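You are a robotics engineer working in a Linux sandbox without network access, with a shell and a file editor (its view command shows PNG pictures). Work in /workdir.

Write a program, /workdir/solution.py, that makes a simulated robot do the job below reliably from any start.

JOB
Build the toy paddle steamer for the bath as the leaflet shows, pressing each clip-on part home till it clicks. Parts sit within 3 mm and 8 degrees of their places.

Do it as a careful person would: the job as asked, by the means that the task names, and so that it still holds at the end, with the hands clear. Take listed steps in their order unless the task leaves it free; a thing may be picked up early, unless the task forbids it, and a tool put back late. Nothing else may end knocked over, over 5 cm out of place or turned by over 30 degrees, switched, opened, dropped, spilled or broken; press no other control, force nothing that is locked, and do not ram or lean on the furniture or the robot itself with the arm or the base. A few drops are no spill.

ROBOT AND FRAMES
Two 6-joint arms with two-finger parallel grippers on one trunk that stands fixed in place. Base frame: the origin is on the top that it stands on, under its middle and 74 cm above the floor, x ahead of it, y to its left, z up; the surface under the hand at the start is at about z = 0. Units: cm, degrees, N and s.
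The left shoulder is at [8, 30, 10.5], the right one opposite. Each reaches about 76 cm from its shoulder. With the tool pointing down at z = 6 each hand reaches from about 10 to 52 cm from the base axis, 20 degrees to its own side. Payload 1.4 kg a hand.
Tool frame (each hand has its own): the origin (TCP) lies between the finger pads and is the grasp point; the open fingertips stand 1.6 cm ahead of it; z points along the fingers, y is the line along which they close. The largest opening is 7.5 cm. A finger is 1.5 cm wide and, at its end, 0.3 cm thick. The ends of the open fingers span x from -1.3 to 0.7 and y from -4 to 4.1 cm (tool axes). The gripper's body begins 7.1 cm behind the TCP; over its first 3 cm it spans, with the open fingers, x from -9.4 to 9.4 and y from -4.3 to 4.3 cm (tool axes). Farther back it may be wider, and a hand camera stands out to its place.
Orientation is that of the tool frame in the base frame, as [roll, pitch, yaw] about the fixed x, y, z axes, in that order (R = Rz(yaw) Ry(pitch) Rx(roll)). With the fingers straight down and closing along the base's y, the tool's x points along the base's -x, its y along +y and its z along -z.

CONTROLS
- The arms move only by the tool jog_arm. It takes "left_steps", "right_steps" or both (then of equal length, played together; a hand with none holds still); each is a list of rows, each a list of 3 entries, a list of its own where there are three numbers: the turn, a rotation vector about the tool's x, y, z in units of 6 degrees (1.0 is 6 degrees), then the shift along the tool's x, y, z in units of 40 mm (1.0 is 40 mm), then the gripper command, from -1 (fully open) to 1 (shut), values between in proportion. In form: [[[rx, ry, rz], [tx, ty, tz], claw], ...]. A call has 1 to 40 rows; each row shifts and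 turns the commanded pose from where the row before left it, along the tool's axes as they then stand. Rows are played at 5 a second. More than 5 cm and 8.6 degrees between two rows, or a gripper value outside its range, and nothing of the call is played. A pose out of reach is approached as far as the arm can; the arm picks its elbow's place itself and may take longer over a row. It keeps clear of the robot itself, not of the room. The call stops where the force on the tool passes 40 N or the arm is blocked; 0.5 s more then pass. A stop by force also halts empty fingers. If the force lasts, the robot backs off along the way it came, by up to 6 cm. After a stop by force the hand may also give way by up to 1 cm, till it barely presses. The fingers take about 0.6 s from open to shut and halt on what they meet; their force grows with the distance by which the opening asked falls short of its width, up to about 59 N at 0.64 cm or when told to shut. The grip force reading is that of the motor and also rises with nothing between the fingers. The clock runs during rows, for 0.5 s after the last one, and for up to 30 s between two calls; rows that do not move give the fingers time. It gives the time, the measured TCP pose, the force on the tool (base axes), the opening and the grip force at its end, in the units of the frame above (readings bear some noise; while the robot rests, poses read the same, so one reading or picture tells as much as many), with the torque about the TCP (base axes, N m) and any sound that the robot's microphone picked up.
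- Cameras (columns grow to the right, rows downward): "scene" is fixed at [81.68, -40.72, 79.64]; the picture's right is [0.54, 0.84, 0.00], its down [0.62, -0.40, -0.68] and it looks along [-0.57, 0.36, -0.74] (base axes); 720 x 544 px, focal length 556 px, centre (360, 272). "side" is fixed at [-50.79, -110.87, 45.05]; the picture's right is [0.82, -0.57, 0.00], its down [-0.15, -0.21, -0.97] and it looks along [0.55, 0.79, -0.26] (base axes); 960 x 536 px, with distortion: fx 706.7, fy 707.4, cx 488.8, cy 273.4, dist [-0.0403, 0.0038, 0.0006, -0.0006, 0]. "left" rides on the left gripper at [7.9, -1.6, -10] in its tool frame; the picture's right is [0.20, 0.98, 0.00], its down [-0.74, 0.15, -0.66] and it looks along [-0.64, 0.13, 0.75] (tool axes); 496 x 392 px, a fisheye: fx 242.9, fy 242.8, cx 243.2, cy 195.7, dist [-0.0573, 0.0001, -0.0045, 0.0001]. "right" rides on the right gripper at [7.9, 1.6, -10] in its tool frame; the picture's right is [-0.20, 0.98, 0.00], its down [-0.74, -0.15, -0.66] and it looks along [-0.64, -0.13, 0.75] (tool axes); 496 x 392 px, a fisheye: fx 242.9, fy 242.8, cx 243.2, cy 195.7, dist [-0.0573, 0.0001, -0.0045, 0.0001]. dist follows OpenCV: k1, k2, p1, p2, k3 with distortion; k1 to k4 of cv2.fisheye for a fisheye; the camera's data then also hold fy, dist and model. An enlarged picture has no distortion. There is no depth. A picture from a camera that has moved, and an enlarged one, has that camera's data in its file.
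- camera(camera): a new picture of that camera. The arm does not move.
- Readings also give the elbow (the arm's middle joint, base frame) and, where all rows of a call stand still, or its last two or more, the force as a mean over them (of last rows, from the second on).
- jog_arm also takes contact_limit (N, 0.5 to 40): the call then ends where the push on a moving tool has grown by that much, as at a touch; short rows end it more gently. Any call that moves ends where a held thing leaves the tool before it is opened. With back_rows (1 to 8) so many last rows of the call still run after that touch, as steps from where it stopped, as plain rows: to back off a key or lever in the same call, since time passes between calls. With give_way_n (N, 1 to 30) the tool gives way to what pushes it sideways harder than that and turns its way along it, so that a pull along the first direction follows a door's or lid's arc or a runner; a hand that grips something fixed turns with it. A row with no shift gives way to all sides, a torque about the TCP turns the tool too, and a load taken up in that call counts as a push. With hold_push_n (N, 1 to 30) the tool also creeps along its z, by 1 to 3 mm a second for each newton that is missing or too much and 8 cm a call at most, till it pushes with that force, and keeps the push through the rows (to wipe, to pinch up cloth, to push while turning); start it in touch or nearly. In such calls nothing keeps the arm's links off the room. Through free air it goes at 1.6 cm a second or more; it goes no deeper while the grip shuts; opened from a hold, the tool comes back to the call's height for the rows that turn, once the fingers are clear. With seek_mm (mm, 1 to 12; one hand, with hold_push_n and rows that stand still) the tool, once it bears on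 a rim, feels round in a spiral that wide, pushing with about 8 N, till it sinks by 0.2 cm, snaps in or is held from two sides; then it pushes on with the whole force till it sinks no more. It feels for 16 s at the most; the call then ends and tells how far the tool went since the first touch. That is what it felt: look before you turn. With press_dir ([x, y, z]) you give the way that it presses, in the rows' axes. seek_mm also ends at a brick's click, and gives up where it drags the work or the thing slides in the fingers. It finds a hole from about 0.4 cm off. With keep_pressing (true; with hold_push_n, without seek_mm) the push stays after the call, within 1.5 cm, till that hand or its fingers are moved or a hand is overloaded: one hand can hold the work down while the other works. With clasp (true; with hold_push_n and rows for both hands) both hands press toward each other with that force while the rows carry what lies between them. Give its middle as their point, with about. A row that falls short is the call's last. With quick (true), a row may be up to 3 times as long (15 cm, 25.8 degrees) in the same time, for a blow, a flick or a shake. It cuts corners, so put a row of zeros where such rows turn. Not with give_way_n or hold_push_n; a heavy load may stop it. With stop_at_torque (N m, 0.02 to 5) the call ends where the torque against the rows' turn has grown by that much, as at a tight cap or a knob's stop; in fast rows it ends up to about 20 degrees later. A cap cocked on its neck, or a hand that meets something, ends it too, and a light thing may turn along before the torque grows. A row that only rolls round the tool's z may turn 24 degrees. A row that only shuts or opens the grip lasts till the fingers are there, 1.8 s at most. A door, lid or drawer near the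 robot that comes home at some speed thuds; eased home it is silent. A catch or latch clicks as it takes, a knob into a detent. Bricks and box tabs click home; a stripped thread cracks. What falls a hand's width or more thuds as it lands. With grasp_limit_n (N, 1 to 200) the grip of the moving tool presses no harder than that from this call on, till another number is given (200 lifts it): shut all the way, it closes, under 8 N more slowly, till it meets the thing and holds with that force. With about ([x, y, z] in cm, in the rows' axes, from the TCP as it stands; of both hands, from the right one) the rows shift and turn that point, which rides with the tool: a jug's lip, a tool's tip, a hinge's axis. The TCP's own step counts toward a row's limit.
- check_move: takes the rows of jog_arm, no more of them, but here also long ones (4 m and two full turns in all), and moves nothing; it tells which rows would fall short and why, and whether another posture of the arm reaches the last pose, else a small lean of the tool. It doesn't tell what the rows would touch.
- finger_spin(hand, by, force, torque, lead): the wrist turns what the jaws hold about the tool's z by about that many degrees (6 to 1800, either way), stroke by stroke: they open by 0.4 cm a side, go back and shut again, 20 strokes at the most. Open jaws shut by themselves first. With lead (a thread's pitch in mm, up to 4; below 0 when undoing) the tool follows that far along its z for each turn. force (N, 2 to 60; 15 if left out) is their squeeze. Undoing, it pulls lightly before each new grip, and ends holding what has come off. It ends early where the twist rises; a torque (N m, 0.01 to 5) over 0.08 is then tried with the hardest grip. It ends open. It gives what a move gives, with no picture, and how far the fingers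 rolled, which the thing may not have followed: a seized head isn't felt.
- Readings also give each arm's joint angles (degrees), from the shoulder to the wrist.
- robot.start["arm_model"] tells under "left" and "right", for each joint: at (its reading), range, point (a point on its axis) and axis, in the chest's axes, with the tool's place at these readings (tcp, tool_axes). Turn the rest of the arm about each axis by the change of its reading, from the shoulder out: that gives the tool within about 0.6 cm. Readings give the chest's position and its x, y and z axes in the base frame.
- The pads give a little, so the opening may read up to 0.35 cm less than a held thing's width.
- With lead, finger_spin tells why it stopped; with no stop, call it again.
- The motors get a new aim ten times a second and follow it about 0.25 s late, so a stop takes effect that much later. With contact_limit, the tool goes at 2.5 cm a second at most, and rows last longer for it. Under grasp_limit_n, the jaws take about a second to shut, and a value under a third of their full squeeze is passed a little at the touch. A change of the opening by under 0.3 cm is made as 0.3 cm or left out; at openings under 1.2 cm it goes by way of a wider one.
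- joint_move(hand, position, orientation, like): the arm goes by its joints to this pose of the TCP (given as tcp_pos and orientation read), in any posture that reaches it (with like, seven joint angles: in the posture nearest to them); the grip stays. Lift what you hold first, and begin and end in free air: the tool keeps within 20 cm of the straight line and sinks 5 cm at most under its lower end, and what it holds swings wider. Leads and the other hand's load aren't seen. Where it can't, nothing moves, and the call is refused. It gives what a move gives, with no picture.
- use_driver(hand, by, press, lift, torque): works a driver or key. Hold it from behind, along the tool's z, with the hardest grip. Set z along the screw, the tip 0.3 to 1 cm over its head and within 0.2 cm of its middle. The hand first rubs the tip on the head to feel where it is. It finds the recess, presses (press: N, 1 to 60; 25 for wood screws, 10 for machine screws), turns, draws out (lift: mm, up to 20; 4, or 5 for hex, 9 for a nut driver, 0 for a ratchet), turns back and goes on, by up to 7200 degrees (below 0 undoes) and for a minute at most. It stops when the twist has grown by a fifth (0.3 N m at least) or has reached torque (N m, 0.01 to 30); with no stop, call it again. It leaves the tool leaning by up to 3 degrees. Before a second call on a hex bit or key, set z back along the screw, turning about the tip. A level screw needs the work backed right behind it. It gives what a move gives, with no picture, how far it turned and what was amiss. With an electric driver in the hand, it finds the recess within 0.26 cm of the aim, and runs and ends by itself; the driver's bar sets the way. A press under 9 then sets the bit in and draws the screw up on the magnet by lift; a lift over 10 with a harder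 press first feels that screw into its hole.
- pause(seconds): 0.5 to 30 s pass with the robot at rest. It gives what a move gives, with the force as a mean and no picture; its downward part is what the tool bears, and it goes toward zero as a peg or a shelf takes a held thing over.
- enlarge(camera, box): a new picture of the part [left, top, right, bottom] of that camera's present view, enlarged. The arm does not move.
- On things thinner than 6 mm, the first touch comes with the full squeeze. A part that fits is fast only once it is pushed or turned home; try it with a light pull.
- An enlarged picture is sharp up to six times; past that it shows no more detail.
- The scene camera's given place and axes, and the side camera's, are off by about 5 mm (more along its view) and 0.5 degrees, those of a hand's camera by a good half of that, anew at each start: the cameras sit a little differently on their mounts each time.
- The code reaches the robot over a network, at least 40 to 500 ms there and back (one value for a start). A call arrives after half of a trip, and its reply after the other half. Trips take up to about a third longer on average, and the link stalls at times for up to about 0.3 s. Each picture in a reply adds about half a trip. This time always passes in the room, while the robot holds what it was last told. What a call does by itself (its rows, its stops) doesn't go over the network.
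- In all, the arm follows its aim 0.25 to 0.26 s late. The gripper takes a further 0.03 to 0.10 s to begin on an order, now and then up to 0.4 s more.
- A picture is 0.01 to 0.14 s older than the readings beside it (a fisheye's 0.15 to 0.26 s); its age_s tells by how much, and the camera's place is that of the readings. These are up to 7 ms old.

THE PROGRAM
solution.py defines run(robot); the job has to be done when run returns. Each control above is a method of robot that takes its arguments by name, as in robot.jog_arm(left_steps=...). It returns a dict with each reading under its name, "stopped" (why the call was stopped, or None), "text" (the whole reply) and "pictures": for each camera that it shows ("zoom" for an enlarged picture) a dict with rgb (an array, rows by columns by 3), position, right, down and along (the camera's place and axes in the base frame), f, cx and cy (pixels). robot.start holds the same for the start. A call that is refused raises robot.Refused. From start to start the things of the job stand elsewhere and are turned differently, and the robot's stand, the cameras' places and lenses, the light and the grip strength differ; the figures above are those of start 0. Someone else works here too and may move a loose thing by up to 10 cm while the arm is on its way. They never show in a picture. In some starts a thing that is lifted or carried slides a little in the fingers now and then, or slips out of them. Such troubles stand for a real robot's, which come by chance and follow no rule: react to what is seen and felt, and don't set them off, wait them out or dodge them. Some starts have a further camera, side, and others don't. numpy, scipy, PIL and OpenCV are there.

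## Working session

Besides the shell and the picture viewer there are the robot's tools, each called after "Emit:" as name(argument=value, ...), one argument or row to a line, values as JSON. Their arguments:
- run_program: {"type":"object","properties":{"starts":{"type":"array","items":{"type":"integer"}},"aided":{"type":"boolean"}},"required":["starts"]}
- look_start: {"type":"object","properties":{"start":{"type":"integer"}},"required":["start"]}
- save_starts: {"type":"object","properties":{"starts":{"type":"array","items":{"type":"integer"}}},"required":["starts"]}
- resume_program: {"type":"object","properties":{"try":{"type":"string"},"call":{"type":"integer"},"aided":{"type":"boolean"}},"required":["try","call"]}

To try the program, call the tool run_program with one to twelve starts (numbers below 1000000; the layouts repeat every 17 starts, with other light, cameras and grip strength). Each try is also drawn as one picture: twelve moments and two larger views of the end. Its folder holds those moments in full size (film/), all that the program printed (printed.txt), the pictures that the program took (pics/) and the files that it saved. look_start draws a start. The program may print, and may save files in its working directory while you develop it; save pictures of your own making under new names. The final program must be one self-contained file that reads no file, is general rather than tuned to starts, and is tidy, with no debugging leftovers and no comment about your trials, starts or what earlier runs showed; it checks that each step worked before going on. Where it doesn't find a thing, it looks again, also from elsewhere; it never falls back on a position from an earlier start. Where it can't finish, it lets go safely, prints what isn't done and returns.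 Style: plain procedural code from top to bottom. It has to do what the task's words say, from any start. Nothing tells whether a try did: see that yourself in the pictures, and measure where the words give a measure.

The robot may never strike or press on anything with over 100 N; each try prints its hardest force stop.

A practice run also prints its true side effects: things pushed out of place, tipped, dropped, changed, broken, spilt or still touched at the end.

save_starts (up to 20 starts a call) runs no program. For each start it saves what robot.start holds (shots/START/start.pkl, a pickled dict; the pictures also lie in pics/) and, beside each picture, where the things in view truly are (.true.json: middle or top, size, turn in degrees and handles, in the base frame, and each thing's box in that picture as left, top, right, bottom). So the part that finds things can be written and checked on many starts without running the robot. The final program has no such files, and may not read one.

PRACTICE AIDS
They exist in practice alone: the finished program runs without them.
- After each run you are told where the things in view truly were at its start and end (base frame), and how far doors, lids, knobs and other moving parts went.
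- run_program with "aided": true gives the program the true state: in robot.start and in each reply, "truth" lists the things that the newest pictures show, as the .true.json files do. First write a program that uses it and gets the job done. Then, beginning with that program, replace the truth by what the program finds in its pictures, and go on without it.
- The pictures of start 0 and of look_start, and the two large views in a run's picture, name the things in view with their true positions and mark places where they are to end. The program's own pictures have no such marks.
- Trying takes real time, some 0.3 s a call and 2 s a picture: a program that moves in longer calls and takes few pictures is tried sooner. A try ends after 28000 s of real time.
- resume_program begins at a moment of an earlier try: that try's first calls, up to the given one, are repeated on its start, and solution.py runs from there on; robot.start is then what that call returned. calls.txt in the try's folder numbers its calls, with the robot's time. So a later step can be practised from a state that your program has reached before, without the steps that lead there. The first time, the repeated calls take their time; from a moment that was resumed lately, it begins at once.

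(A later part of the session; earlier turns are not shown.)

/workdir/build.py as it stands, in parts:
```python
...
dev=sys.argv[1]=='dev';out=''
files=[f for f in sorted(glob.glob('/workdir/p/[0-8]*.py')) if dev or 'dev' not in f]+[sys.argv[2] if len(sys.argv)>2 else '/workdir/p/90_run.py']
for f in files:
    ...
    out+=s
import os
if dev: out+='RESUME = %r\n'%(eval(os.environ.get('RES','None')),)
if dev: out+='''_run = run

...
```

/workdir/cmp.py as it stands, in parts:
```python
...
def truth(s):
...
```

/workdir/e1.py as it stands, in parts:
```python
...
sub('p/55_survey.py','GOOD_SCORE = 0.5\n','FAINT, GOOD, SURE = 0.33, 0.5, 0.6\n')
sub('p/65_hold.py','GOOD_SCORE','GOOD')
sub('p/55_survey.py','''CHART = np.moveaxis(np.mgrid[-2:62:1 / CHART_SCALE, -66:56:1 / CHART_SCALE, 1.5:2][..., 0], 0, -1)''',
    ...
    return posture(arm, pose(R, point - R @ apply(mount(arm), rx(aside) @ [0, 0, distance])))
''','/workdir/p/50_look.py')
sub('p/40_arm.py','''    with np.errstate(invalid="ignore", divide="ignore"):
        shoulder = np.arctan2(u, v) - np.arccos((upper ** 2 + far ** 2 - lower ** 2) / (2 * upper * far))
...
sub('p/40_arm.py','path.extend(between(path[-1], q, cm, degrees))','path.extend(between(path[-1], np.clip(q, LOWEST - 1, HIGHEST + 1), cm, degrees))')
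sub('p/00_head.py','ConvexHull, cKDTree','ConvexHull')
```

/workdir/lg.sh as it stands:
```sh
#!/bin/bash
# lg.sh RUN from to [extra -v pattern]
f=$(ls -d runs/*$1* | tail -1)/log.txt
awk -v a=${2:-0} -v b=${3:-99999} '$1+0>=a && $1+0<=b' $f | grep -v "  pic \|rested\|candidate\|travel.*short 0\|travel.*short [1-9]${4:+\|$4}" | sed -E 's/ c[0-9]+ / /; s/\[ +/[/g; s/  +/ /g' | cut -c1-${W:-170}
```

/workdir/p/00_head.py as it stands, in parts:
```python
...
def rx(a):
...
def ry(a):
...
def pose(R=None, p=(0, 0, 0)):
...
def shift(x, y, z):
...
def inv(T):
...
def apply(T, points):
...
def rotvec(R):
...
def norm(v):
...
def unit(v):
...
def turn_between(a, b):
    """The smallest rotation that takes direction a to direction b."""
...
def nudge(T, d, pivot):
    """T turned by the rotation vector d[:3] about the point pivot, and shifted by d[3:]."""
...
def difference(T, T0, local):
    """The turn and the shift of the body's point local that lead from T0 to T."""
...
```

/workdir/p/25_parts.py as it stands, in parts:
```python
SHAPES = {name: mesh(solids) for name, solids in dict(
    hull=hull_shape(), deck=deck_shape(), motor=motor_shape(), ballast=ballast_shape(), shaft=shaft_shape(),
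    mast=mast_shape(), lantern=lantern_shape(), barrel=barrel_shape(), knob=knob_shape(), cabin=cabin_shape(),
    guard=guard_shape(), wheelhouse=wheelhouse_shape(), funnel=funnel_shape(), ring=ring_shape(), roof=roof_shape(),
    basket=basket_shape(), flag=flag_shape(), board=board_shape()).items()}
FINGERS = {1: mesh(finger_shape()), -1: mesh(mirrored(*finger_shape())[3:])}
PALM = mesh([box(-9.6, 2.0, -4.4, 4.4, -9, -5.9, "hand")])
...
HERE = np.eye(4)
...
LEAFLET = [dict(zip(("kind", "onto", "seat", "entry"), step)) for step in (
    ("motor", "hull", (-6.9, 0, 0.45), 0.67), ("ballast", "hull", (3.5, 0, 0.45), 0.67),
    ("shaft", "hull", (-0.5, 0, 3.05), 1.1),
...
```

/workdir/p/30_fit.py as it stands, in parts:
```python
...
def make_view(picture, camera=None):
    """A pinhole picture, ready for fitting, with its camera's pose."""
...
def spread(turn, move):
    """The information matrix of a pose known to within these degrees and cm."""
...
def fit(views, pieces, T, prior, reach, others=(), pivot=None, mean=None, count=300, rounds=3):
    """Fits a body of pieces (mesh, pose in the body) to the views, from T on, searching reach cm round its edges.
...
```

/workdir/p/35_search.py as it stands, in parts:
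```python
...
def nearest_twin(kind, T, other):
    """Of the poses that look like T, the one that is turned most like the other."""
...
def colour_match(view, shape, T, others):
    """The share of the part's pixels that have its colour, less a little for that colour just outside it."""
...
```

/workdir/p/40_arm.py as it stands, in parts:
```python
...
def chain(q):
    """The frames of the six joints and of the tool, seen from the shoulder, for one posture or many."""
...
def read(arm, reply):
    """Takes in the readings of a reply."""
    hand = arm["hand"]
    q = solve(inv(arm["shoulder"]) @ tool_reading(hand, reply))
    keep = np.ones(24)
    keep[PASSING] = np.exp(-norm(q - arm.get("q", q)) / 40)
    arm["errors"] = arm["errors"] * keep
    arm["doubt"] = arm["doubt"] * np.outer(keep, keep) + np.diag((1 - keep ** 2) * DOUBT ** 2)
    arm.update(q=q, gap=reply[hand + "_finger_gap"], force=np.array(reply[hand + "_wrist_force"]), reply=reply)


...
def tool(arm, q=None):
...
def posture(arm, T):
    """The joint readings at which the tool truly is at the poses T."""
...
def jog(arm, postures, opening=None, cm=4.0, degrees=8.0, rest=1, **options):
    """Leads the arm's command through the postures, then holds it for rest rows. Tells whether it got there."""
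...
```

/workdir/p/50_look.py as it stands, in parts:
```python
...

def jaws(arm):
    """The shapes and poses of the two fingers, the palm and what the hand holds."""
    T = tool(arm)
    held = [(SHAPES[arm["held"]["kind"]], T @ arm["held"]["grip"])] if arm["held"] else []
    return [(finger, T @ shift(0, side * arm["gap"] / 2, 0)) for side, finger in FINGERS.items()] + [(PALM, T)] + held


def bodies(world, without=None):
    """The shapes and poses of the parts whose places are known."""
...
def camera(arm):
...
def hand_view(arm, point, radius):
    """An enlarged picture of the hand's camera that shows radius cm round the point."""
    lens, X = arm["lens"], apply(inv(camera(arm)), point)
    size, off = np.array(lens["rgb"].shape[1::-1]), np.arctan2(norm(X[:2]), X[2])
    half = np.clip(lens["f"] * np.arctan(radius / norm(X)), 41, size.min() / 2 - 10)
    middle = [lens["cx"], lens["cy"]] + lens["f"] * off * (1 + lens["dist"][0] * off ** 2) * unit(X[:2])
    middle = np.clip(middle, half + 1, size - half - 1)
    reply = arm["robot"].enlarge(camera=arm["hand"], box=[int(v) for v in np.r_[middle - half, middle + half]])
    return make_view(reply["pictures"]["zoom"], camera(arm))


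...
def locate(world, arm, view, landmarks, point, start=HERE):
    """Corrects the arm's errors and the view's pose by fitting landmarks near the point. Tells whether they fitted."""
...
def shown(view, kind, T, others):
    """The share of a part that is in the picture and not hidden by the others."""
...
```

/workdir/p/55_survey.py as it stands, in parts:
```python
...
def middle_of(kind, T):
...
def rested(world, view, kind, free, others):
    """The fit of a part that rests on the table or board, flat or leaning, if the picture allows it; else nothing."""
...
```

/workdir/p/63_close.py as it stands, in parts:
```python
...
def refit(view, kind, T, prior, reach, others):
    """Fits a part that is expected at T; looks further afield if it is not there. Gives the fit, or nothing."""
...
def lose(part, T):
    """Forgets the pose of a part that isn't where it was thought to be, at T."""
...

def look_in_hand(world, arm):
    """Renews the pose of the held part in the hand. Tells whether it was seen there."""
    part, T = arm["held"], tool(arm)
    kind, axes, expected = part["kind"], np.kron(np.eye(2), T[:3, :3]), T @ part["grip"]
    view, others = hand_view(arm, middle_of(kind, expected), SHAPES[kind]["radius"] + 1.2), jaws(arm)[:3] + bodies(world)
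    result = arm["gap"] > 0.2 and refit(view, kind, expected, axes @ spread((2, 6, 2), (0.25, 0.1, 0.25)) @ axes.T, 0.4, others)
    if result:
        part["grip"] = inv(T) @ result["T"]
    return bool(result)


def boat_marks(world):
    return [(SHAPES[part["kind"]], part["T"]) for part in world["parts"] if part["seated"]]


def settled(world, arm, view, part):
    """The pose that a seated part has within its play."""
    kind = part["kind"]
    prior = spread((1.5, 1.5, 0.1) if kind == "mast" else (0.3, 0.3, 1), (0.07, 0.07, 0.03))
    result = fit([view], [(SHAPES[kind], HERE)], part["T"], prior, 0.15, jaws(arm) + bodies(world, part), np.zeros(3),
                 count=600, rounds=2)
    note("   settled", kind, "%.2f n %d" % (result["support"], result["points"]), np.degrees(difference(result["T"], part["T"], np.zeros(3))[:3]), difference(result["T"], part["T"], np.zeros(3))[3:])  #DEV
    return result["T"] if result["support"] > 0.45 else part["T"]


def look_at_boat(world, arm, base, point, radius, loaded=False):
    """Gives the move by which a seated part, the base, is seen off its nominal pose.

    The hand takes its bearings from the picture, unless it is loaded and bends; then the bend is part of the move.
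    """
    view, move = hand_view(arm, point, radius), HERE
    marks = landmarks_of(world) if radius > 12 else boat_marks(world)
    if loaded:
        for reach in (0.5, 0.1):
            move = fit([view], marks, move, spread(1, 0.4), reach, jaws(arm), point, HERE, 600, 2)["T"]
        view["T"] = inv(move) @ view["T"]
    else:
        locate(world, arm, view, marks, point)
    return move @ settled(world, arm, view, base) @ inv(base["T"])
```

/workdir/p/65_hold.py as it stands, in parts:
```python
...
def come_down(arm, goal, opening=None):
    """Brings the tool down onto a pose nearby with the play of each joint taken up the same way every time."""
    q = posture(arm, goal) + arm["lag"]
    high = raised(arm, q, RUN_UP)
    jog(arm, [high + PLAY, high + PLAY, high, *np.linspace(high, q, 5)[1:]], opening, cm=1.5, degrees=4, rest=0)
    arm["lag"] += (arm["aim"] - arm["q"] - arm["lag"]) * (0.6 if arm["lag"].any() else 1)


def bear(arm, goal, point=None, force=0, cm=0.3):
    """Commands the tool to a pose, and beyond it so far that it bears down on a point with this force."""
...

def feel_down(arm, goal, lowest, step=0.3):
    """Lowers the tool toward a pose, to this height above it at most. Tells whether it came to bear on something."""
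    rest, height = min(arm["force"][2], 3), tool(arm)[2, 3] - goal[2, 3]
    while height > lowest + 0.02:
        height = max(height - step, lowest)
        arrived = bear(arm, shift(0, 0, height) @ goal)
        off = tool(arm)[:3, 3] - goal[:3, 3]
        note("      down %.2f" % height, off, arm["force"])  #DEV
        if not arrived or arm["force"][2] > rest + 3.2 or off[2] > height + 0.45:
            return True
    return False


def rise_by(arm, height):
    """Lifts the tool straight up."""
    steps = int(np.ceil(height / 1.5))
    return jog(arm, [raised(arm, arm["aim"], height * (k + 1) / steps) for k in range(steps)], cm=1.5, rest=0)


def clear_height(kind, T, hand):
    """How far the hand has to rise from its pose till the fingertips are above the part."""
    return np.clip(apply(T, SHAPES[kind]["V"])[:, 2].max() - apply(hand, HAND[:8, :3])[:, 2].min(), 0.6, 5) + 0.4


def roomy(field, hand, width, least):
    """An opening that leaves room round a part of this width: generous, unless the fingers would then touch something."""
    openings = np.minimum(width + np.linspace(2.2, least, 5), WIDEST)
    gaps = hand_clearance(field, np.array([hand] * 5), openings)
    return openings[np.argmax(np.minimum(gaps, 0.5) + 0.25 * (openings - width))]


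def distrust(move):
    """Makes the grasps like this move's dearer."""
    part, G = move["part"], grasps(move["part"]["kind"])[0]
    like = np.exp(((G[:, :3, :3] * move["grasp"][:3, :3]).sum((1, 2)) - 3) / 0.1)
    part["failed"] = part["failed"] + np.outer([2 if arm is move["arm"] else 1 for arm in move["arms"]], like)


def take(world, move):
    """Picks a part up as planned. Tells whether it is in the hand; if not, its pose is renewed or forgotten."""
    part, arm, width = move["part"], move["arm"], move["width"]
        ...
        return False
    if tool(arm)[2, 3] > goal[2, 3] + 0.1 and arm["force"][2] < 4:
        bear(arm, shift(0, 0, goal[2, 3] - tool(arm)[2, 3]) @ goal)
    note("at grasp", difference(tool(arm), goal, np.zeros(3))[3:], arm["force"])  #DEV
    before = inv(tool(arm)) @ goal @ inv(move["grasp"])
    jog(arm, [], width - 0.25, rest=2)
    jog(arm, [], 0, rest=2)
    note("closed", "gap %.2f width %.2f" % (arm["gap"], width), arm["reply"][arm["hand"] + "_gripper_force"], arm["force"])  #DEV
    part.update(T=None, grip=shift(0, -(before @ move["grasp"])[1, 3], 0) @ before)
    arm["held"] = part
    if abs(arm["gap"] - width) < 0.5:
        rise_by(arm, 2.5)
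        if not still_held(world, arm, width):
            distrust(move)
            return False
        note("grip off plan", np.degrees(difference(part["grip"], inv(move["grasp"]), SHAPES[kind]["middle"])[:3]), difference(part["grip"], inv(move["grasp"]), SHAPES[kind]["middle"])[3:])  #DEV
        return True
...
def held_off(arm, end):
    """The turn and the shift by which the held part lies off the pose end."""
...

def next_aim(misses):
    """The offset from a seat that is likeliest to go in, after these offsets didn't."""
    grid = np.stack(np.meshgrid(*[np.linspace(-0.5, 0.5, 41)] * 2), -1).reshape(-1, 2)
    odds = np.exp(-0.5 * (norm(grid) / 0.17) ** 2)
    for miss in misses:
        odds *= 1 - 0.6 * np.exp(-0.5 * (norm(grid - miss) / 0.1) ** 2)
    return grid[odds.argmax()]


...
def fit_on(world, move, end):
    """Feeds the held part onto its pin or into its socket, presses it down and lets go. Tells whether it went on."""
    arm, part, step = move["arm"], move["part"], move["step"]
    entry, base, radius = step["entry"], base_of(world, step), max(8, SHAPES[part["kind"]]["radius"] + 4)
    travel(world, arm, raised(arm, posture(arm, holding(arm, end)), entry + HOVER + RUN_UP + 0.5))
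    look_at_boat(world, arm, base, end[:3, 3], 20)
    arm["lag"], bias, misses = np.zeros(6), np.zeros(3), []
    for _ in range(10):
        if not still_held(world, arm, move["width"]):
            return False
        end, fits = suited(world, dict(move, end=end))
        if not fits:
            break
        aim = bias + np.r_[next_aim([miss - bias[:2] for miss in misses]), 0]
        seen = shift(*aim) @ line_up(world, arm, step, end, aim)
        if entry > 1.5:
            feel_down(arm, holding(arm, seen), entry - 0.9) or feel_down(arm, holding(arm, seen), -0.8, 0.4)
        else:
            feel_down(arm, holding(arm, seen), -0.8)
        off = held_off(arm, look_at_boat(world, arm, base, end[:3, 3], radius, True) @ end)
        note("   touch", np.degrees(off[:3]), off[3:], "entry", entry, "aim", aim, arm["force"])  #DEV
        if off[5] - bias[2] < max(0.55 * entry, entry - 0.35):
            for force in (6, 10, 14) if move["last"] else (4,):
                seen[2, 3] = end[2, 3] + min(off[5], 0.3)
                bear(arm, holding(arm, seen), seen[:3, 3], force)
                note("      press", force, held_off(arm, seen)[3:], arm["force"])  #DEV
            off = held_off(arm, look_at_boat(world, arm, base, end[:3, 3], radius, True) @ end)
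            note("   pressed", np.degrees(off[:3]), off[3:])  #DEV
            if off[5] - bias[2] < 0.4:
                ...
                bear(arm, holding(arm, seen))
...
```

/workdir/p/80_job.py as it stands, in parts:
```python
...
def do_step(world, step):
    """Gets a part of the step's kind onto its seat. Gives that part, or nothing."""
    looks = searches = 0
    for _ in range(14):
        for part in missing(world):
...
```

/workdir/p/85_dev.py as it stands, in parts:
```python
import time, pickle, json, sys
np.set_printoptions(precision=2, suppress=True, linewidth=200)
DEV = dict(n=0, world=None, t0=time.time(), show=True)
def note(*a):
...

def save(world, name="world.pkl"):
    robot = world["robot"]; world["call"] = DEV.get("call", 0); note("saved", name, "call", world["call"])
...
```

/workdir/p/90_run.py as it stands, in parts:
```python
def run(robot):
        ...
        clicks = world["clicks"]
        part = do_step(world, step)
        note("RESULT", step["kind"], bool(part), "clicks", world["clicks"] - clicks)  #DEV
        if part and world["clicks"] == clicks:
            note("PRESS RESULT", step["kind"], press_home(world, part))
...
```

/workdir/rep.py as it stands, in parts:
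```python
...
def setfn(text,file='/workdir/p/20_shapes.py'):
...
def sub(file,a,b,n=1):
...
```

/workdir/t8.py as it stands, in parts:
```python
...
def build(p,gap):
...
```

View /workdir/v/s.jpg

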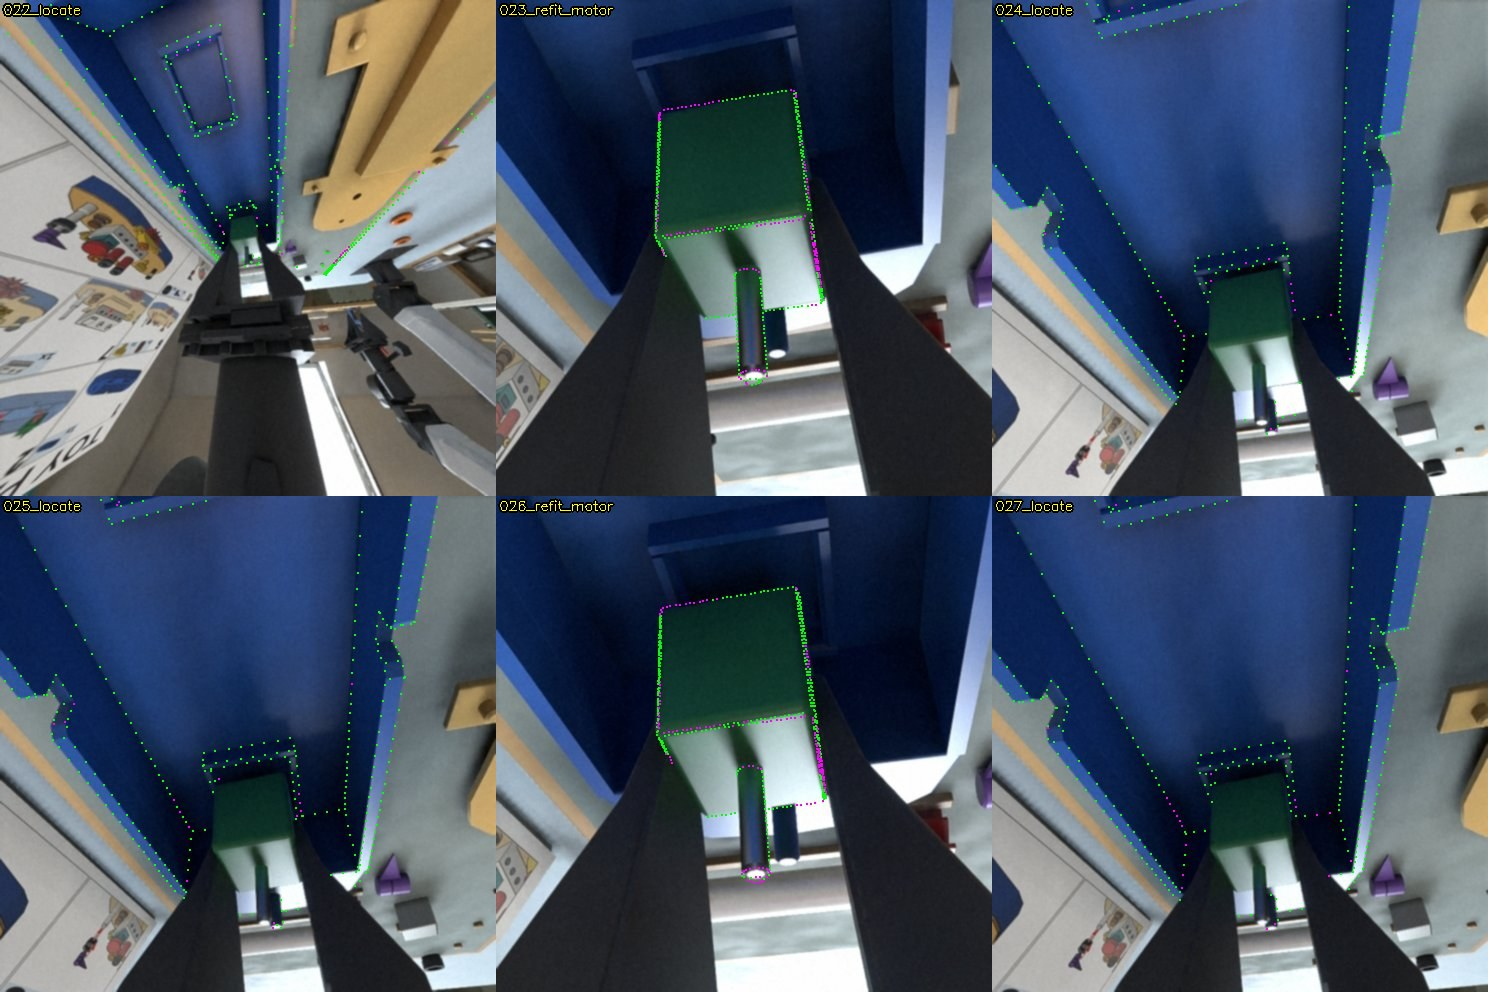

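```bash
cd /workdir && python - <<'E'
from cmp import *
import collections
c=collections.defaultdict(list)
for s in range(17):
    for t in truth(s): c[t['name']].append(int(round(t.get('tilt',0))))
for k,v in c.items(): print(k,sorted(v))
E
sed -n 1,60p p/10_mesh.py | grep -n "def box" -A12; ./lg.sh 024 512 900 "locate\|down \|settled\|refit\| off \|align\|suited\|ODD\|at grasp\|  press [0-9]" | head -60
```

```text
ballast weight [0, 0, 0, 0, 0, 0, 0, 0, 0, 0, 20, 21, 22, 22, 90, 90, 90]
clockwork motor [0, 0, 0, 0, 0, 0, 0, 0, 0, 0, 0, 15, 16, 18, 18, 21, 27]
paddle shaft [0, 3, 3, 3, 3, 3, 3, 3, 3, 3, 3, 3, 3, 3, 3, 4, 8]
boat deck [0, 0, 0, 0, 0, 0, 0, 0, 0, 4, 4, 5, 6, 6, 6, 8, 10]
life ring [0, 0, 0, 0, 0, 0, 0, 0, 0, 0, 0, 0, 0, 0, 0, 0, 0, 0, 0, 0, 0, 0, 0, 0, 0, 0, 0, 0, 0, 41, 45, 53, 54]
cargo barrel [0, 0, 0, 0, 0, 0, 0, 0, 0, 0, 0, 0, 0, 0, 0, 90, 90]
lookout basket [0, 0, 0, 0, 0, 0, 0, 0, 0, 0, 0, 0, 0, 0, 0, 0, 90]
winding knob [78, 91, 101, 101, 101, 101, 101, 101, 101, 101, 101, 101, 101, 101, 101, 101, 125]
boat cabin [0, 0, 0, 0, 0, 0, 0, 0, 0, 0, 0, 0, 0, 0, 0, 0, 0]
paddle guard [0, 0, 0, 0, 0, 0, 0, 0, 0, 73, 81, 82, 89, 90, 90, 90, 90, 90, 90, 90, 90, 90, 90, 90, 90, 90, 90, 90, 90, 90, 90, 90, 90, 90]
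boat funnel [0, 0, 0, 88, 89, 89, 89, 89, 89, 89, 89, 89, 89, 89, 89, 89, 89, 89, 89, 89, 89, 89, 89, 89, 89, 89, 89, 89, 89, 89, 89, 89, 89, 90]
wheelhouse [0, 0, 0, 0, 0, 0, 0, 0, 0, 0, 0, 0, 17, 18, 20, 23, 90]
wheelhouse roof [0, 0, 0, 0, 0, 0, 0, 0, 0, 0, 18, 18, 22, 23, 23, 26, 26]
boat mast [0]
47:def box(x0, x1, y0, y1, z0, z1, colour, bevel=0):
48-    arcs = unit([(u, v, 5 - u - v) for u in range(6) for v in range(6 - u)]) if bevel else np.ones((1, 3))
49-    corners = [(x + i * bevel * u, y + j * bevel * v, z + k * bevel * w)
50-               for x, i in ((x0, 1), (x1, -1)) for y, j in ((y0, 1), (y1, -1)) for z, k in ((z0, 1), (z1, -1))
51-               for u, v, w in 1 - arcs]
52-    return convex(corners, colour)
53-
54-
55-def pin(x, y, r, z0, z1, colour, chamfer=0.08):
56-    return put(lathe([(0, z0), (r, z0), (r, z1 - chamfer), (r - chamfer, z1), (0, z1)], colour, 20), shift(x, y, 0))
57-
58-
59-def patch(outline, colour):
 512.5 #325 plan ballast take 1.30 (best 0.80) put 1.23 total 5.75 (seat best 1.75) h 1 g 0 40 1 end 62 82 [27.1 -41.9 0.9] 1.00
 530.2 #332 plan ballast take 1.21 (best 0.76) put 1.79 total 3.00 (seat best 1.74) h 1 g 0 350 2 end 0 1 [42.71 -11.06 1.35] 1.00
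 546.1 #346 closed gap 2.53 width 2.58 49.50 [0.9 1.7 1. ]
 560.6 #360 touch [0.13 -0.31 -0.06] [-0. -0.02 0.25] entry 0.67 aim [0. 0. 0.] [2.8 1.8 11.2]
 564.1 #364 pressed [0.08 -0.23 -0.04] [0. -0.02 0.24]
 568.9 #369 IS ON? ballast 0.77 free 0.79 [-1.96 -1.88 0.82] [0.07 0.19 -0.12]
 568.9 #369 RESULT ballast True clicks 0
 568.9 #369 PRESS RESULT ballast False
 568.9 #369 saved w02.pkl call 369
 568.9 #369 STEP 2 shaft
 568.9 #369 plan shaft take 0.63 (best 0.63) put 2.35 total 2.99 (seat best 1.18) h 0 g 0 155 0 end 0 1 [42.63 -7.07 3.95] 1.00
 591.8 #383 closed gap 1.60 width 1.70 51.20 [-5.3 2.9 0.8]
 607.9 #399 touch [-0.74 -0.46 -0.03] [0.07 -0.02 0.07] entry 1.10 aim [0. 0. 0.] [4.2 -5.2 6.2]
 612.4 #403 pressed [-0.31 -0.32 0.09] [0.04 -0.04 0.05]
 619.2 #408 IS ON? shaft 0.38 free 0.00 [-0.6 -1.34 -0.4 ] [0.03 -0.03 0.03]
 619.2 #408 LOST shaft
 619.2 #408 FIND shaft [42.63 -7.07 3.95]
 625.1 #411 identify [42.63 -7.07 2.3 ] [('shaft', '0.36')]
 625.1 #413 identify [49.48 -9.44 1.5 ] [('shaft', '0.37')]
 640.1 #417 identify [42.63 -7.07 2.3 ] [('shaft', '0.30')]
 640.1 #419 identify [37.2 -5.47 1.5 ] []
 655.2 #425 identify [51.94 -12.59 1.5 ] [('shaft', '0.28')]
 705.7 #452 identify [37.45 -8.06 1.5 ] []
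 726.7 #462 identify [49.59 -4.43 1.5 ] []
 726.7 #463 identify [37. -5.07 1.5 ] [('shaft', '0.48')]
 740.9 #471 travel right [85. -15. 20. 84. -0. -0.] 11 short -0.10
 745.9 #473 travel right [-40. -25. 25. 84. -0. -0.] 11 short -0.07
 751.2 #475 FIND shaft None
 811.0 #507 identify [37.45 -8.06 1.5 ] []
 832.3 #517 identify [49.59 -4.63 1.5 ] []
 832.3 #518 identify [37. -5.47 1.5 ] [('shaft', '0.38')]
 846.3 #526 travel right [85. -15. 20. 84. -0. -0.] 11 short -0.10
 851.3 #528 travel right [-40. -25. 25. 84. -0. -0.] 11 short -0.07
 856.6 #530 RESULT shaft False clicks 0
 856.6 #530 saved w19.pkl call 530
```

```bash
cd /workdir && python - <<'E'
from rep import *
sub('p/00_head.py','import os\n','import os\nimport time\n')
sub('p/85_dev.py','import time, pickle, json, sys','import pickle')
sub('p/50_look.py','''    reply = arm["robot"].enlarge(''','''    time.sleep(PICTURE_AGE * arm.pop("moved", False))
    reply = arm["robot"].enlarge(''')
sub('p/50_look.py','''def jaws(arm):''','''PICTURE_AGE = 0.3


def jaws(arm):''')
sub('p/50_look.py','''    return make_view(reply["pictures"]["zoom"], camera(arm))''','''    DEV["rgb"] = reply["pictures"]["zoom"]["rgb"]  #DEV
    return make_view(reply["pictures"]["zoom"], camera(arm))''')
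sub('p/40_arm.py','''    arm.update(q=q, gap=reply[hand + "_finger_gap"], force=np.array(reply[hand + "_wrist_force"]), reply=reply)''','''    arm.update(q=q, gap=reply[hand + "_finger_gap"], force=np.array(reply[hand + "_wrist_force"]), reply=reply, moved=True)''')
sub('p/85_dev.py','''def save(world''','''def keep(tag, view, others=(), **data):
    names = {id(s): k for k, s in SHAPES.items()}; names.update({id(FINGERS[1]): 1, id(FINGERS[-1]): -1, id(PALM): "palm"})
    os.makedirs("k", exist_ok=True); DEV["k"] = DEV.get("k", 0) + 1
    pickle.dump(dict(data, png=cv2.imencode(".png", DEV["rgb"])[1], view={k: v for k, v in view.items() if k != "image"}, call=DEV.get("call"),
                     others=[(names[id(s)], T) for s, T in others]), open("k/%03d_%s.pkl" % (DEV["k"], tag), "wb"))


def save(world''')
sub('p/25_parts.py','(-6.9, 0, 0.45), 0.67), ("ballast", "hull", (3.5, 0, 0.45), 0.67)','(-6.9, 0, 0.5), 0.62), ("ballast", "hull", (3.5, 0, 0.5), 0.62)')
setfn('''def look_in_hand(world, arm):
    """Renews the pose of the held part in the hand. Tells whether it was seen there."""
    part, T = arm["held"], tool(arm)
    kind, axes = part["kind"], np.kron(np.eye(2), T[:3, :3])
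    point, line = apply(part["grip"], part["bite"][:3, 3]), part["grip"][:3, :3] @ part["bite"][:3, 1]
    square = np.r_[rotvec(turn_between(line, [0, np.sign(line[1]), 0])), 0, -point[1], 0]
    expected = T @ nudge(part["grip"], square, point)
    view, others = hand_view(arm, middle_of(kind, expected), SHAPES[kind]["radius"] + 1.2), jaws(arm)[:3] + bodies(world)
    keep("hand_" + kind, view, others, kind=kind, expected=expected, tool=T, gap=arm["gap"], bite=part["bite"], hand=arm["hand"])  #DEV
    result = arm["gap"] > 0.2 and refit(view, kind, expected, axes @ spread((0.2, 3, 0.2), (0.1, 0.04, 0.1)) @ axes.T, 0.4, others)
    if result:
        part["grip"] = inv(T) @ result["T"]
    return bool(result)


def look_at(world, arm, part, reach):
    """Renews the pose of a loose part from where the hand is, or forgets it. Tells whether it was seen."""
    kind, others = part["kind"], jaws(arm) + bodies(world, part)
    view = hand_view(arm, middle_of(kind, part["T"]), SHAPES[kind]["radius"] + 2 * reach + 0.5)
    keep("at_" + kind, view, others, kind=kind, expected=part["T"], tool=tool(arm), reach=reach, boat=world["boat"])  #DEV
    free = refit(view, kind, part["T"], spread(5, (reach, reach, 0.3)), reach, others)
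    if free and kind == "ballast":
        free = right_side_up(view, free, others)
    if free:
        part["T"] = (rested(world, view, kind, free, others) or free)["T"]
        deeper = middle_of(kind, free["T"]) - middle_of(kind, part["T"])
        part["T"] = shift(*deeper * 0.5 * np.exp(-(norm(deeper) / 0.6) ** 2)) @ part["T"]
    elif shown(view, kind, part["T"], others) > 0.4:
        lose(part, part["T"])
    return bool(free)


def right_side_up(view, result, others):
    """The ballast is nearly a cube: this is the best of its fits with each pair of faces as top and bottom."""
    shape, results = SHAPES["ballast"], [dict(result, support=result["support"] + 0.03)]
    for R in (rx(90), ry(90)):
        T = result["T"] @ pose(R, shape["middle"] - R @ shape["middle"])
        results.append(fit([view], [(shape, HERE)], T, spread(5, 0.5), 0.3, others, count=500, rounds=4))
    note("   ballast sides", [(round(r["support"], 2), round(r["T"][2, 2], 2)) for r in results])  #DEV
    return max(results, key=lambda r: r["support"])
''','/workdir/p/63_close.py')
sub('p/65_hold.py','''part.update(T=None, grip=shift(0, -(before @ move["grasp"])[1, 3], 0) @ before)''','''part.update(T=None, grip=before, bite=move["grasp"])''')
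sub('p/65_hold.py','''opening, cm=1.5, degrees=4, rest=0)''','''opening, cm=1.5, degrees=4)''')
setfn('''def feel_down(arm, goal, lowest, step=0.3):
    """Lowers the tool toward a pose, to this height above it at most. Tells whether it came to bear on something."""
    free, height = [min(arm["force"][2], 3), 1], tool(arm)[2, 3] - goal[2, 3]
    while height > lowest + 0.02:
        height = max(height - step, lowest)
        arrived = bear(arm, shift(0, 0, height) @ goal)
        off = tool(arm)[:3, 3] - goal[:3, 3]
        note("      down %.2f" % height, off, arm["force"])  #DEV
        if not arrived or arm["force"][2] > np.mean(free) + 3 or off[2] > height + 0.45:
            return True
        free.append(arm["force"][2])
    return False


def seek(arm):
    """Lets the tool feel round for the hole on whose rim it bears."""
    down = (inv(chain(arm["q"])[6]) @ chain(posture(arm, shift(0, 0, -0.3) @ tool(arm)))[6])[:3, 3]
    before = tool(arm)  #DEV
    jog(arm, [], rest=3, hold_push_n=9, seek_mm=4, press_dir=unit(down).tolist())
    note("   SEEK", (tool(arm) - before)[:3, 3], arm["force"], "tool z", tool(arm)[:3, 2])  #DEV
    arm["aim"] = arm["q"] + arm["lag"]


def is_on(world, arm, part, seat):
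    """Tells whether the part is seen on its seat; if not, its pose is renewed or forgotten."""
    kind, shape, others = part["kind"], SHAPES[part["kind"]], jaws(arm) + bodies(world, part)
    point = middle_of(kind, seat)
    locate(world, arm, hand_view(arm, point, max(9, shape["radius"] + 4)), boat_marks(world, part), point)
    view = hand_view(arm, point, shape["radius"] + 1.5)
    keep("on_" + kind, view, others, kind=kind, expected=seat, tool=tool(arm))  #DEV
    free = refit(view, kind, seat, spread(4, 0.3), 0.4, others)
    near = max((fit([view], [(shape, HERE)], T, spread((1, 1, 15), (0.02, 0.02, 0.1)), 0.2, others, np.zeros(3), seat, 500)
                for T in [seat] + ([free["T"]] if free else [])), key=lambda r: r["support"])
    off, colour = difference(nearest_twin(kind, near["T"], seat), seat, np.zeros(3)), colour_match(view, shape, near["T"], others)[0]
    note("IS ON?", kind, "%.2f free %.2f colour %.2f" % (near["support"], free["support"] if free else 0, colour), np.degrees(off[:3]), off[3:])  #DEV
    plain = near["support"] > free["support"] - 0.12 if free else near["support"] + colour > 0.8
    if plain and norm(off[3:5]) < 0.3 and abs(off[5]) < 0.4 and np.degrees(norm(off[:3])) < 7:
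        return True
    if free:
        part.update(T=free["T"], seated=False)
    else:
        lose(part, seat)
    return False
''','/workdir/p/65_hold.py')
sub('p/63_close.py','''def boat_marks(world):
    return [(SHAPES[part["kind"]], part["T"]) for part in world["parts"] if part["seated"]]''','''def boat_marks(world, without=None):
    return [(SHAPES[part["kind"]], part["T"]) for part in world["parts"] if part["seated"] and part is not without]''')
sub('p/65_hold.py','''        if off[5] - bias[2] < max(0.55 * entry, entry - 0.35):
''','''        if misses and off[5] - bias[2] > max(0.55 * entry, entry - 0.35):
            seek(arm)
            off = held_off(arm, look_at_boat(world, arm, base, end[:3, 3], radius, True) @ end)
            note("   sought", np.degrees(off[:3]), off[3:], arm["force"])  #DEV
            seen[:2, 3] -= held_off(arm, seen)[3:5] * -1
        if off[5] - bias[2] < max(0.55 * entry, entry - 0.35):
''')
sub('p/65_hold.py','for _ in range(10):','for _ in range(6):')
sub('p/90_run.py','''        part = do_step(world, step)
''','''        try: part = do_step(world, step)
        except Exception:
            import traceback; note(traceback.format_exc()); print("CRASH in step", k); return
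''')
sub('p/90_run.py','if part and world["clicks"] == clicks:','if part and world["clicks"] == clicks and k > 2:')
sub('p/80_job.py','for _ in range(14):','for _ in range(8):')
s=open('p/65_hold.py').read();a=s.index('def seek(');b=s.index('\n\n\n',a)+3;f=s[a:b];s=s[:a]+s[b:];s=s.replace('def next_aim(',f+'def next_aim(');open('p/65_hold.py','w').write(s)
E
python build.py dev
```

```text
2390 lines
```

Emit:
run_program(
  starts=[1,4,7,9,10],
)

```text
start 1: the program ran to its end; ended at 4924 s after 2914 calls; force stops 3, the hardest at 48 N; side effects: none; picture: runs/025_start1/film.png
truly, at the start (base frame, cm): ballast weight middle [53.1, 30.9, 1.6], turned 6.0 degrees; clockwork motor middle [45.8, 34.0, 3.2], turned -34.0 degrees; paddle shaft middle [36.5, 11.6, 3.5], turned 64.0 degrees; boat deck middle [28.6, -7.5, 2.5], turned -90.0 degrees; life ring middle [24.3, 10.4, 1.3], turned 78.0 degrees; life ring middle [23.7, 34.9, 0.4], turned 81.0 degrees; cargo barrel middle [45.7, 24.6, 2.2], turned -96.0 degrees; lookout basket middle [29.3, 26.6, 1.7], turned 14.0 degrees; winding knob middle [38.7, 25.1, 1.5], turned -37.0 degrees; boat cabin middle [47.4, -30.0, 2.9], turned -90.0 degrees; paddle guard middle [32.1, -31.6, 2.1], turned -136.0 degrees; boat funnel middle [40.8, -23.1, 1.9], turned 90.0 degrees; paddle guard middle [16.1, -12.7, 1.2], turned -92.0 degrees; boat funnel middle [48.3, -50.5, 1.0], turned 79.0 degrees; wheelhouse middle [42.3, -47.0, 2.1], turned 29.0 degrees; wheelhouse roof middle [31.2, -24.0, 1.7], turned 91.0 degrees
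truly, at the end (base frame, cm): ballast weight middle [43.1, 11.3, 4.4], turned -122.0 degrees; clockwork motor middle [51.3, 19.5, 3.9], turned -122.0 degrees; paddle shaft middle [47.9, 14.1, 4.6], turned -116.0 degrees; boat deck middle [47.8, 13.8, 6.3], turned -122.0 degrees; life ring middle [48.1, -7.1, 1.3], turned 92.0 degrees; life ring middle [47.5, -6.8, 2.1], turned -43.0 degrees; cargo barrel middle [29.3, -23.1, 1.8], turned -95.0 degrees; lookout basket middle [42.4, -17.0, 1.7], turned -126.0 degrees; winding knob middle [51.6, 19.7, 6.9], turned 59.0 degrees; boat cabin middle [47.7, 13.6, 8.0], turned -122.0 degrees; paddle guard middle [52.8, 11.3, 7.0], turned 58.0 degrees; boat funnel middle [49.6, 10.1, 8.3], turned -14.0 degrees; paddle guard middle [43.5, 17.2, 7.7], turned 58.0 degrees; boat funnel middle [33.5, -9.1, 1.9], turned -122.0 degrees; wheelhouse middle [51.3, -14.9, 1.7], turned 76.0 degrees; wheelhouse roof middle [22.3, -23.6, 1.7], turned 93.0 degrees
not done wheelhouse
not done funnel
not done funnel
not done ring
not done ring
not done basket
not done flag

start 4: the program ran to its end; ended at 5042 s after 3006 calls; force stops 17, the hardest at 58 N; side effects: steamer toy leaflet on the floor; picture: runs/025_start4/film.png
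truly, at the start (base frame, cm): ballast weight middle [32.5, 15.8, 2.1], turned 106.0 degrees; clockwork motor middle [47.3, 28.6, 3.6], turned 102.0 degrees; paddle shaft middle [43.4, 13.4, 3.5], turned -90.0 degrees; boat deck middle [28.6, -7.5, 2.5], turned -90.0 degrees; life ring middle [16.5, 7.7, 0.4], turned 96.0 degrees; life ring middle [10.0, 16.0, 0.4], turned 135.0 degrees; cargo barrel middle [52.5, 17.4, 1.3], turned -107.0 degrees; lookout basket middle [27.3, 31.3, 1.7], turned 3.0 degrees; winding knob middle [38.3, 26.5, 1.5], turned -157.0 degrees; boat cabin middle [47.6, -33.1, 2.9], turned 79.0 degrees; paddle guard middle [36.3, -36.2, 2.1], turned 179.0 degrees; boat funnel middle [50.0, -18.0, 1.9], turned 164.0 degrees; paddle guard middle [17.1, -19.4, 1.2], turned 140.0 degrees; boat funnel middle [45.2, -43.7, 1.9], turned -33.0 degrees; wheelhouse middle [50.6, -42.6, 2.4], turned 161.0 degrees; wheelhouse roof middle [31.9, -24.6, 1.7], turned 23.0 degrees
truly, at the end (base frame, cm): ballast weight middle [57.8, -9.6, 2.4], turned -175.0 degrees; clockwork motor middle [68.3, -8.6, 3.4], turned 5.0 degrees; paddle shaft middle [61.9, -9.2, 3.6], turned 5.0 degrees; boat deck middle [61.5, -9.2, 5.3], turned -175.0 degrees; life ring middle [47.8, -4.0, 1.3], turned 70.0 degrees; life ring middle [48.7, -7.1, 1.3], turned 66.0 degrees; cargo barrel middle [38.1, -16.3, 2.2], turned -148.0 degrees; lookout basket middle [42.5, -16.9, 1.7], turned 128.0 degrees; winding knob middle [68.4, -8.6, 6.4], turned 8.0 degrees; boat cabin middle [61.2, -9.2, 7.1], turned -174.0 degrees; paddle guard middle [61.5, -3.7, 6.4], turned 5.0 degrees; boat funnel middle [39.4, 5.3, 1.9], turned 68.0 degrees; paddle guard middle [62.5, -14.6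, 6.4], turned 5.0 degrees; boat funnel middle [32.4, -0.9, 1.9], turned -80.0 degrees; wheelhouse middle [40.2, -43.2, 2.3], turned 1.0 degrees; wheelhouse roof middle [32.4, -24.6, 1.7], turned 23.0 degrees
not done wheelhouse
not done funnel
not done funnel
not done ring
not done ring
not done basket
not done flag

start 7: the program ran to its end; ended at 5364 s after 3666 calls; force stops 1, the hardest at 61 N; side effects: none; picture: runs/025_start7/film.png
truly, at the start (base frame, cm): ballast weight middle [53.9, 38.0, 1.3], turned -56.0 degrees; clockwork motor middle [47.4, 26.0, 3.6], turned -90.0 degrees; paddle shaft middle [43.4, 18.4, 3.5], turned -90.0 degrees; boat deck middle [28.6, -2.5, 2.5], turned -90.0 degrees; life ring middle [28.8, 26.9, 1.3], turned -35.0 degrees; life ring middle [29.2, 41.8, 0.4], turned -105.0 degrees; cargo barrel middle [36.8, 29.6, 2.2], turned 142.0 degrees; lookout basket middle [14.4, 16.1, 0.8], turned -161.0 degrees; winding knob middle [38.2, 34.9, 1.5], turned -87.0 degrees; boat cabin middle [47.4, -25.0, 2.9], turned -90.0 degrees; paddle guard middle [31.4, -24.5, 2.4], turned -90.0 degrees; boat funnel middle [42.0, -24.9, 1.9], turned -80.0 degrees; paddle guard middle [16.2, -4.9, 1.2], turned 85.0 degrees; boat funnel middle [40.6, -34.5, 1.9], turned 22.0 degrees; wheelhouse middle [36.7, -40.4, 2.4], turned 48.0 degrees; wheelhouse roof middle [49.8, -42.3, 1.3], turned 49.0 degrees
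truly, at the end (base frame, cm): ballast weight middle [26.0, -20.0, 2.1], turned -130.0 degrees; clockwork motor middle [42.8, 3.4, 5.1], turned -94.0 degrees; paddle shaft middle [42.2, -2.9, 5.0], turned -104.0 degrees; boat deck middle [42.6, -3.5, 6.6], turned -94.0 degrees; life ring middle [52.9, -0.5, 0.4], turned -157.0 degrees; life ring middle [53.1, 2.8, 0.4], turned -68.0 degrees; cargo barrel middle [34.7, -10.5, 1.8], turned 112.0 degrees; lookout basket middle [14.4, 16.1, 0.8], turned -161.0 degrees; winding knob middle [43.5, 3.4, 7.9], turned 85.0 degrees; boat cabin middle [43.0, -3.9, 8.2], turned -94.0 degrees; paddle guard middle [48.3, -3.5, 6.3], turned -94.0 degrees; boat funnel middle [35.7, -6.0, 1.9], turned 112.0 degrees; paddle guard middle [37.7, -2.6, 9.1], turned 85.0 degrees; boat funnel middle [34.0, -3.7, 1.9], turned 118.0 degrees; wheelhouse middle [19.4, 2.7, 1.9], turned 56.0 degrees; wheelhouse roof middle [50.0, -42.5, 1.2], turned 44.0 degrees
not done ballast
not done mast
not done wheelhouse
not done funnel
not done funnel
not done ring
not done ring

start 9: the program ran to its end; ended at 5079 s after 2903 calls; force stops 6, the hardest at 46 N; side effects: steamer toy flag is still touched; picture: runs/025_start9/film.png
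truly, at the start (base frame, cm): ballast weight middle [44.2, 25.6, 2.1], turned -36.0 degrees; clockwork motor middle [47.3, 19.3, 3.6], turned 0.0 degrees; paddle shaft middle [43.4, 13.4, 3.5], turned -90.0 degrees; boat deck middle [25.9, -1.9, 2.5], turned 104.0 degrees; life ring middle [22.0, 19.4, 1.3], turned -152.0 degrees; life ring middle [12.5, 15.4, 0.4], turned 138.0 degrees; cargo barrel middle [36.6, 27.4, 2.2], turned -66.0 degrees; lookout basket middle [27.9, 23.8, 1.7], turned -173.0 degrees; winding knob middle [35.5, 31.7, 1.5], turned 74.0 degrees; boat cabin middle [47.4, -30.0, 2.9], turned -90.0 degrees; paddle guard middle [32.6, -33.4, 2.1], turned 66.0 degrees; boat funnel middle [42.7, -25.5, 1.9], turned -5.0 degrees; paddle guard middle [20.6, -34.6, 1.9], turned 67.0 degrees; boat funnel middle [31.7, -21.7, 1.9], turned -72.0 degrees; wheelhouse middle [49.9, -43.7, 2.4], turned 64.0 degrees; wheelhouse roof middle [42.0, -43.0, 1.7], turned -116.0 degrees
truly, at the end (base frame, cm): ballast weight middle [41.3, -10.9, 3.5], turned -128.0 degrees; clockwork motor middle [49.8, -3.3, 5.0], turned -128.0 degrees; paddle shaft middle [45.9, -8.3, 4.9], turned 71.0 degrees; boat deck middle [45.4, -8.5, 6.6], turned -128.0 degrees; life ring middle [36.6, -6.6, 1.3], turned 64.0 degrees; life ring middle [37.8, -2.6, 1.3], turned 31.0 degrees; cargo barrel middle [29.9, -12.8, 1.7], turned 102.0 degrees; lookout basket middle [42.0, -15.9, 7.4], turned -68.0 degrees; winding knob middle [40.3, 28.5, 1.7], turned 134.0 degrees; boat cabin middle [23.8, -3.0, 2.9], turned -132.0 degrees; paddle guard middle [49.7, -11.2, 8.9], turned 52.0 degrees; boat funnel middle [42.5, -6.6, 6.3], turned 143.0 degrees; paddle guard middle [41.3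, -4.6, 6.4], turned 52.0 degrees; boat funnel middle [32.4, -12.8, 1.9], turned -6.0 degrees; wheelhouse middle [32.9, -4.7, 2.2], turned 59.0 degrees; wheelhouse roof middle [42.0, -42.9, 1.7], turned -116.0 degrees
not done knob
not done wheelhouse
not done funnel
not done funnel
not done ring
not done ring
not done basket
not done flag

start 10: the program ran to its end; ended at 2305 s after 1402 calls; force stops 3, the hardest at 66 N; side effects: none; picture: runs/025_start10/film.png
truly, at the start (base frame, cm): ballast weight middle [44.2, 15.1, 2.1], turned -4.0 degrees; clockwork motor middle [50.1, 11.6, 3.6], turned 95.0 degrees; paddle shaft middle [43.4, 3.4, 3.5], turned -90.0 degrees; boat deck middle [27.3, -11.9, 2.5], turned 83.0 degrees; life ring middle [20.0, 4.0, 0.4], turned 92.0 degrees; life ring middle [13.0, 6.2, 0.4], turned 142.0 degrees; cargo barrel middle [43.1, 19.2, 2.2], turned 82.0 degrees; lookout basket middle [19.9, 10.4, 1.1], turned 89.0 degrees; winding knob middle [37.5, 20.6, 1.5], turned 176.0 degrees; boat cabin middle [46.7, -41.1, 2.9], turned -121.0 degrees; paddle guard middle [34.0, -40.9, 2.1], turned 124.0 degrees; boat funnel middle [50.0, -27.2, 1.9], turned 166.0 degrees; paddle guard middle [17.1, -40.3, 1.2], turned 109.0 degrees; boat funnel middle [34.1, -57.7, 1.0], turned -84.0 degrees; wheelhouse middle [45.2, -57.3, 2.1], turned -138.0 degrees; wheelhouse roof middle [49.5, -50.5, 1.7], turned -92.0 degrees
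truly, at the end (base frame, cm): ballast weight middle [42.4, -21.1, 2.9], turned -180.0 degrees; clockwork motor middle [42.5, -10.6, 4.1], turned 90.0 degrees; paddle shaft middle [42.6, -17.0, 4.0], turned -90.0 degrees; boat deck middle [42.5, -17.6, 5.7], turned -90.0 degrees; life ring middle [36.9, -17.1, 7.8], turned 22.0 degrees; life ring middle [48.1, -17.1, 7.8], turned -85.0 degrees; cargo barrel middle [42.5, -24.5, 6.6], turned 102.0 degrees; lookout basket middle [37.1, -6.8, 1.7], turned -145.0 degrees; winding knob middle [42.5, -10.6, 7.1], turned 92.0 degrees; boat cabin middle [42.5, -18.0, 7.3], turned -90.0 degrees; paddle guard middle [37.0, -17.1, 6.8], turned 90.0 degrees; boat funnel middle [42.5, -17.7, 10.6], turned 113.0 degrees; paddle guard middle [48.0, -17.1, 6.8], turned -90.0 degrees; boat funnel middle [42.5, -14.7, 10.7], turned 76.0 degrees; wheelhouse middle [42.5, -21.1, 9.8], turned -89.0 degrees; wheelhouse roof middle [42.5, -21.1, 11.5], turned 96.0 degrees
not done basket
not done flag
```

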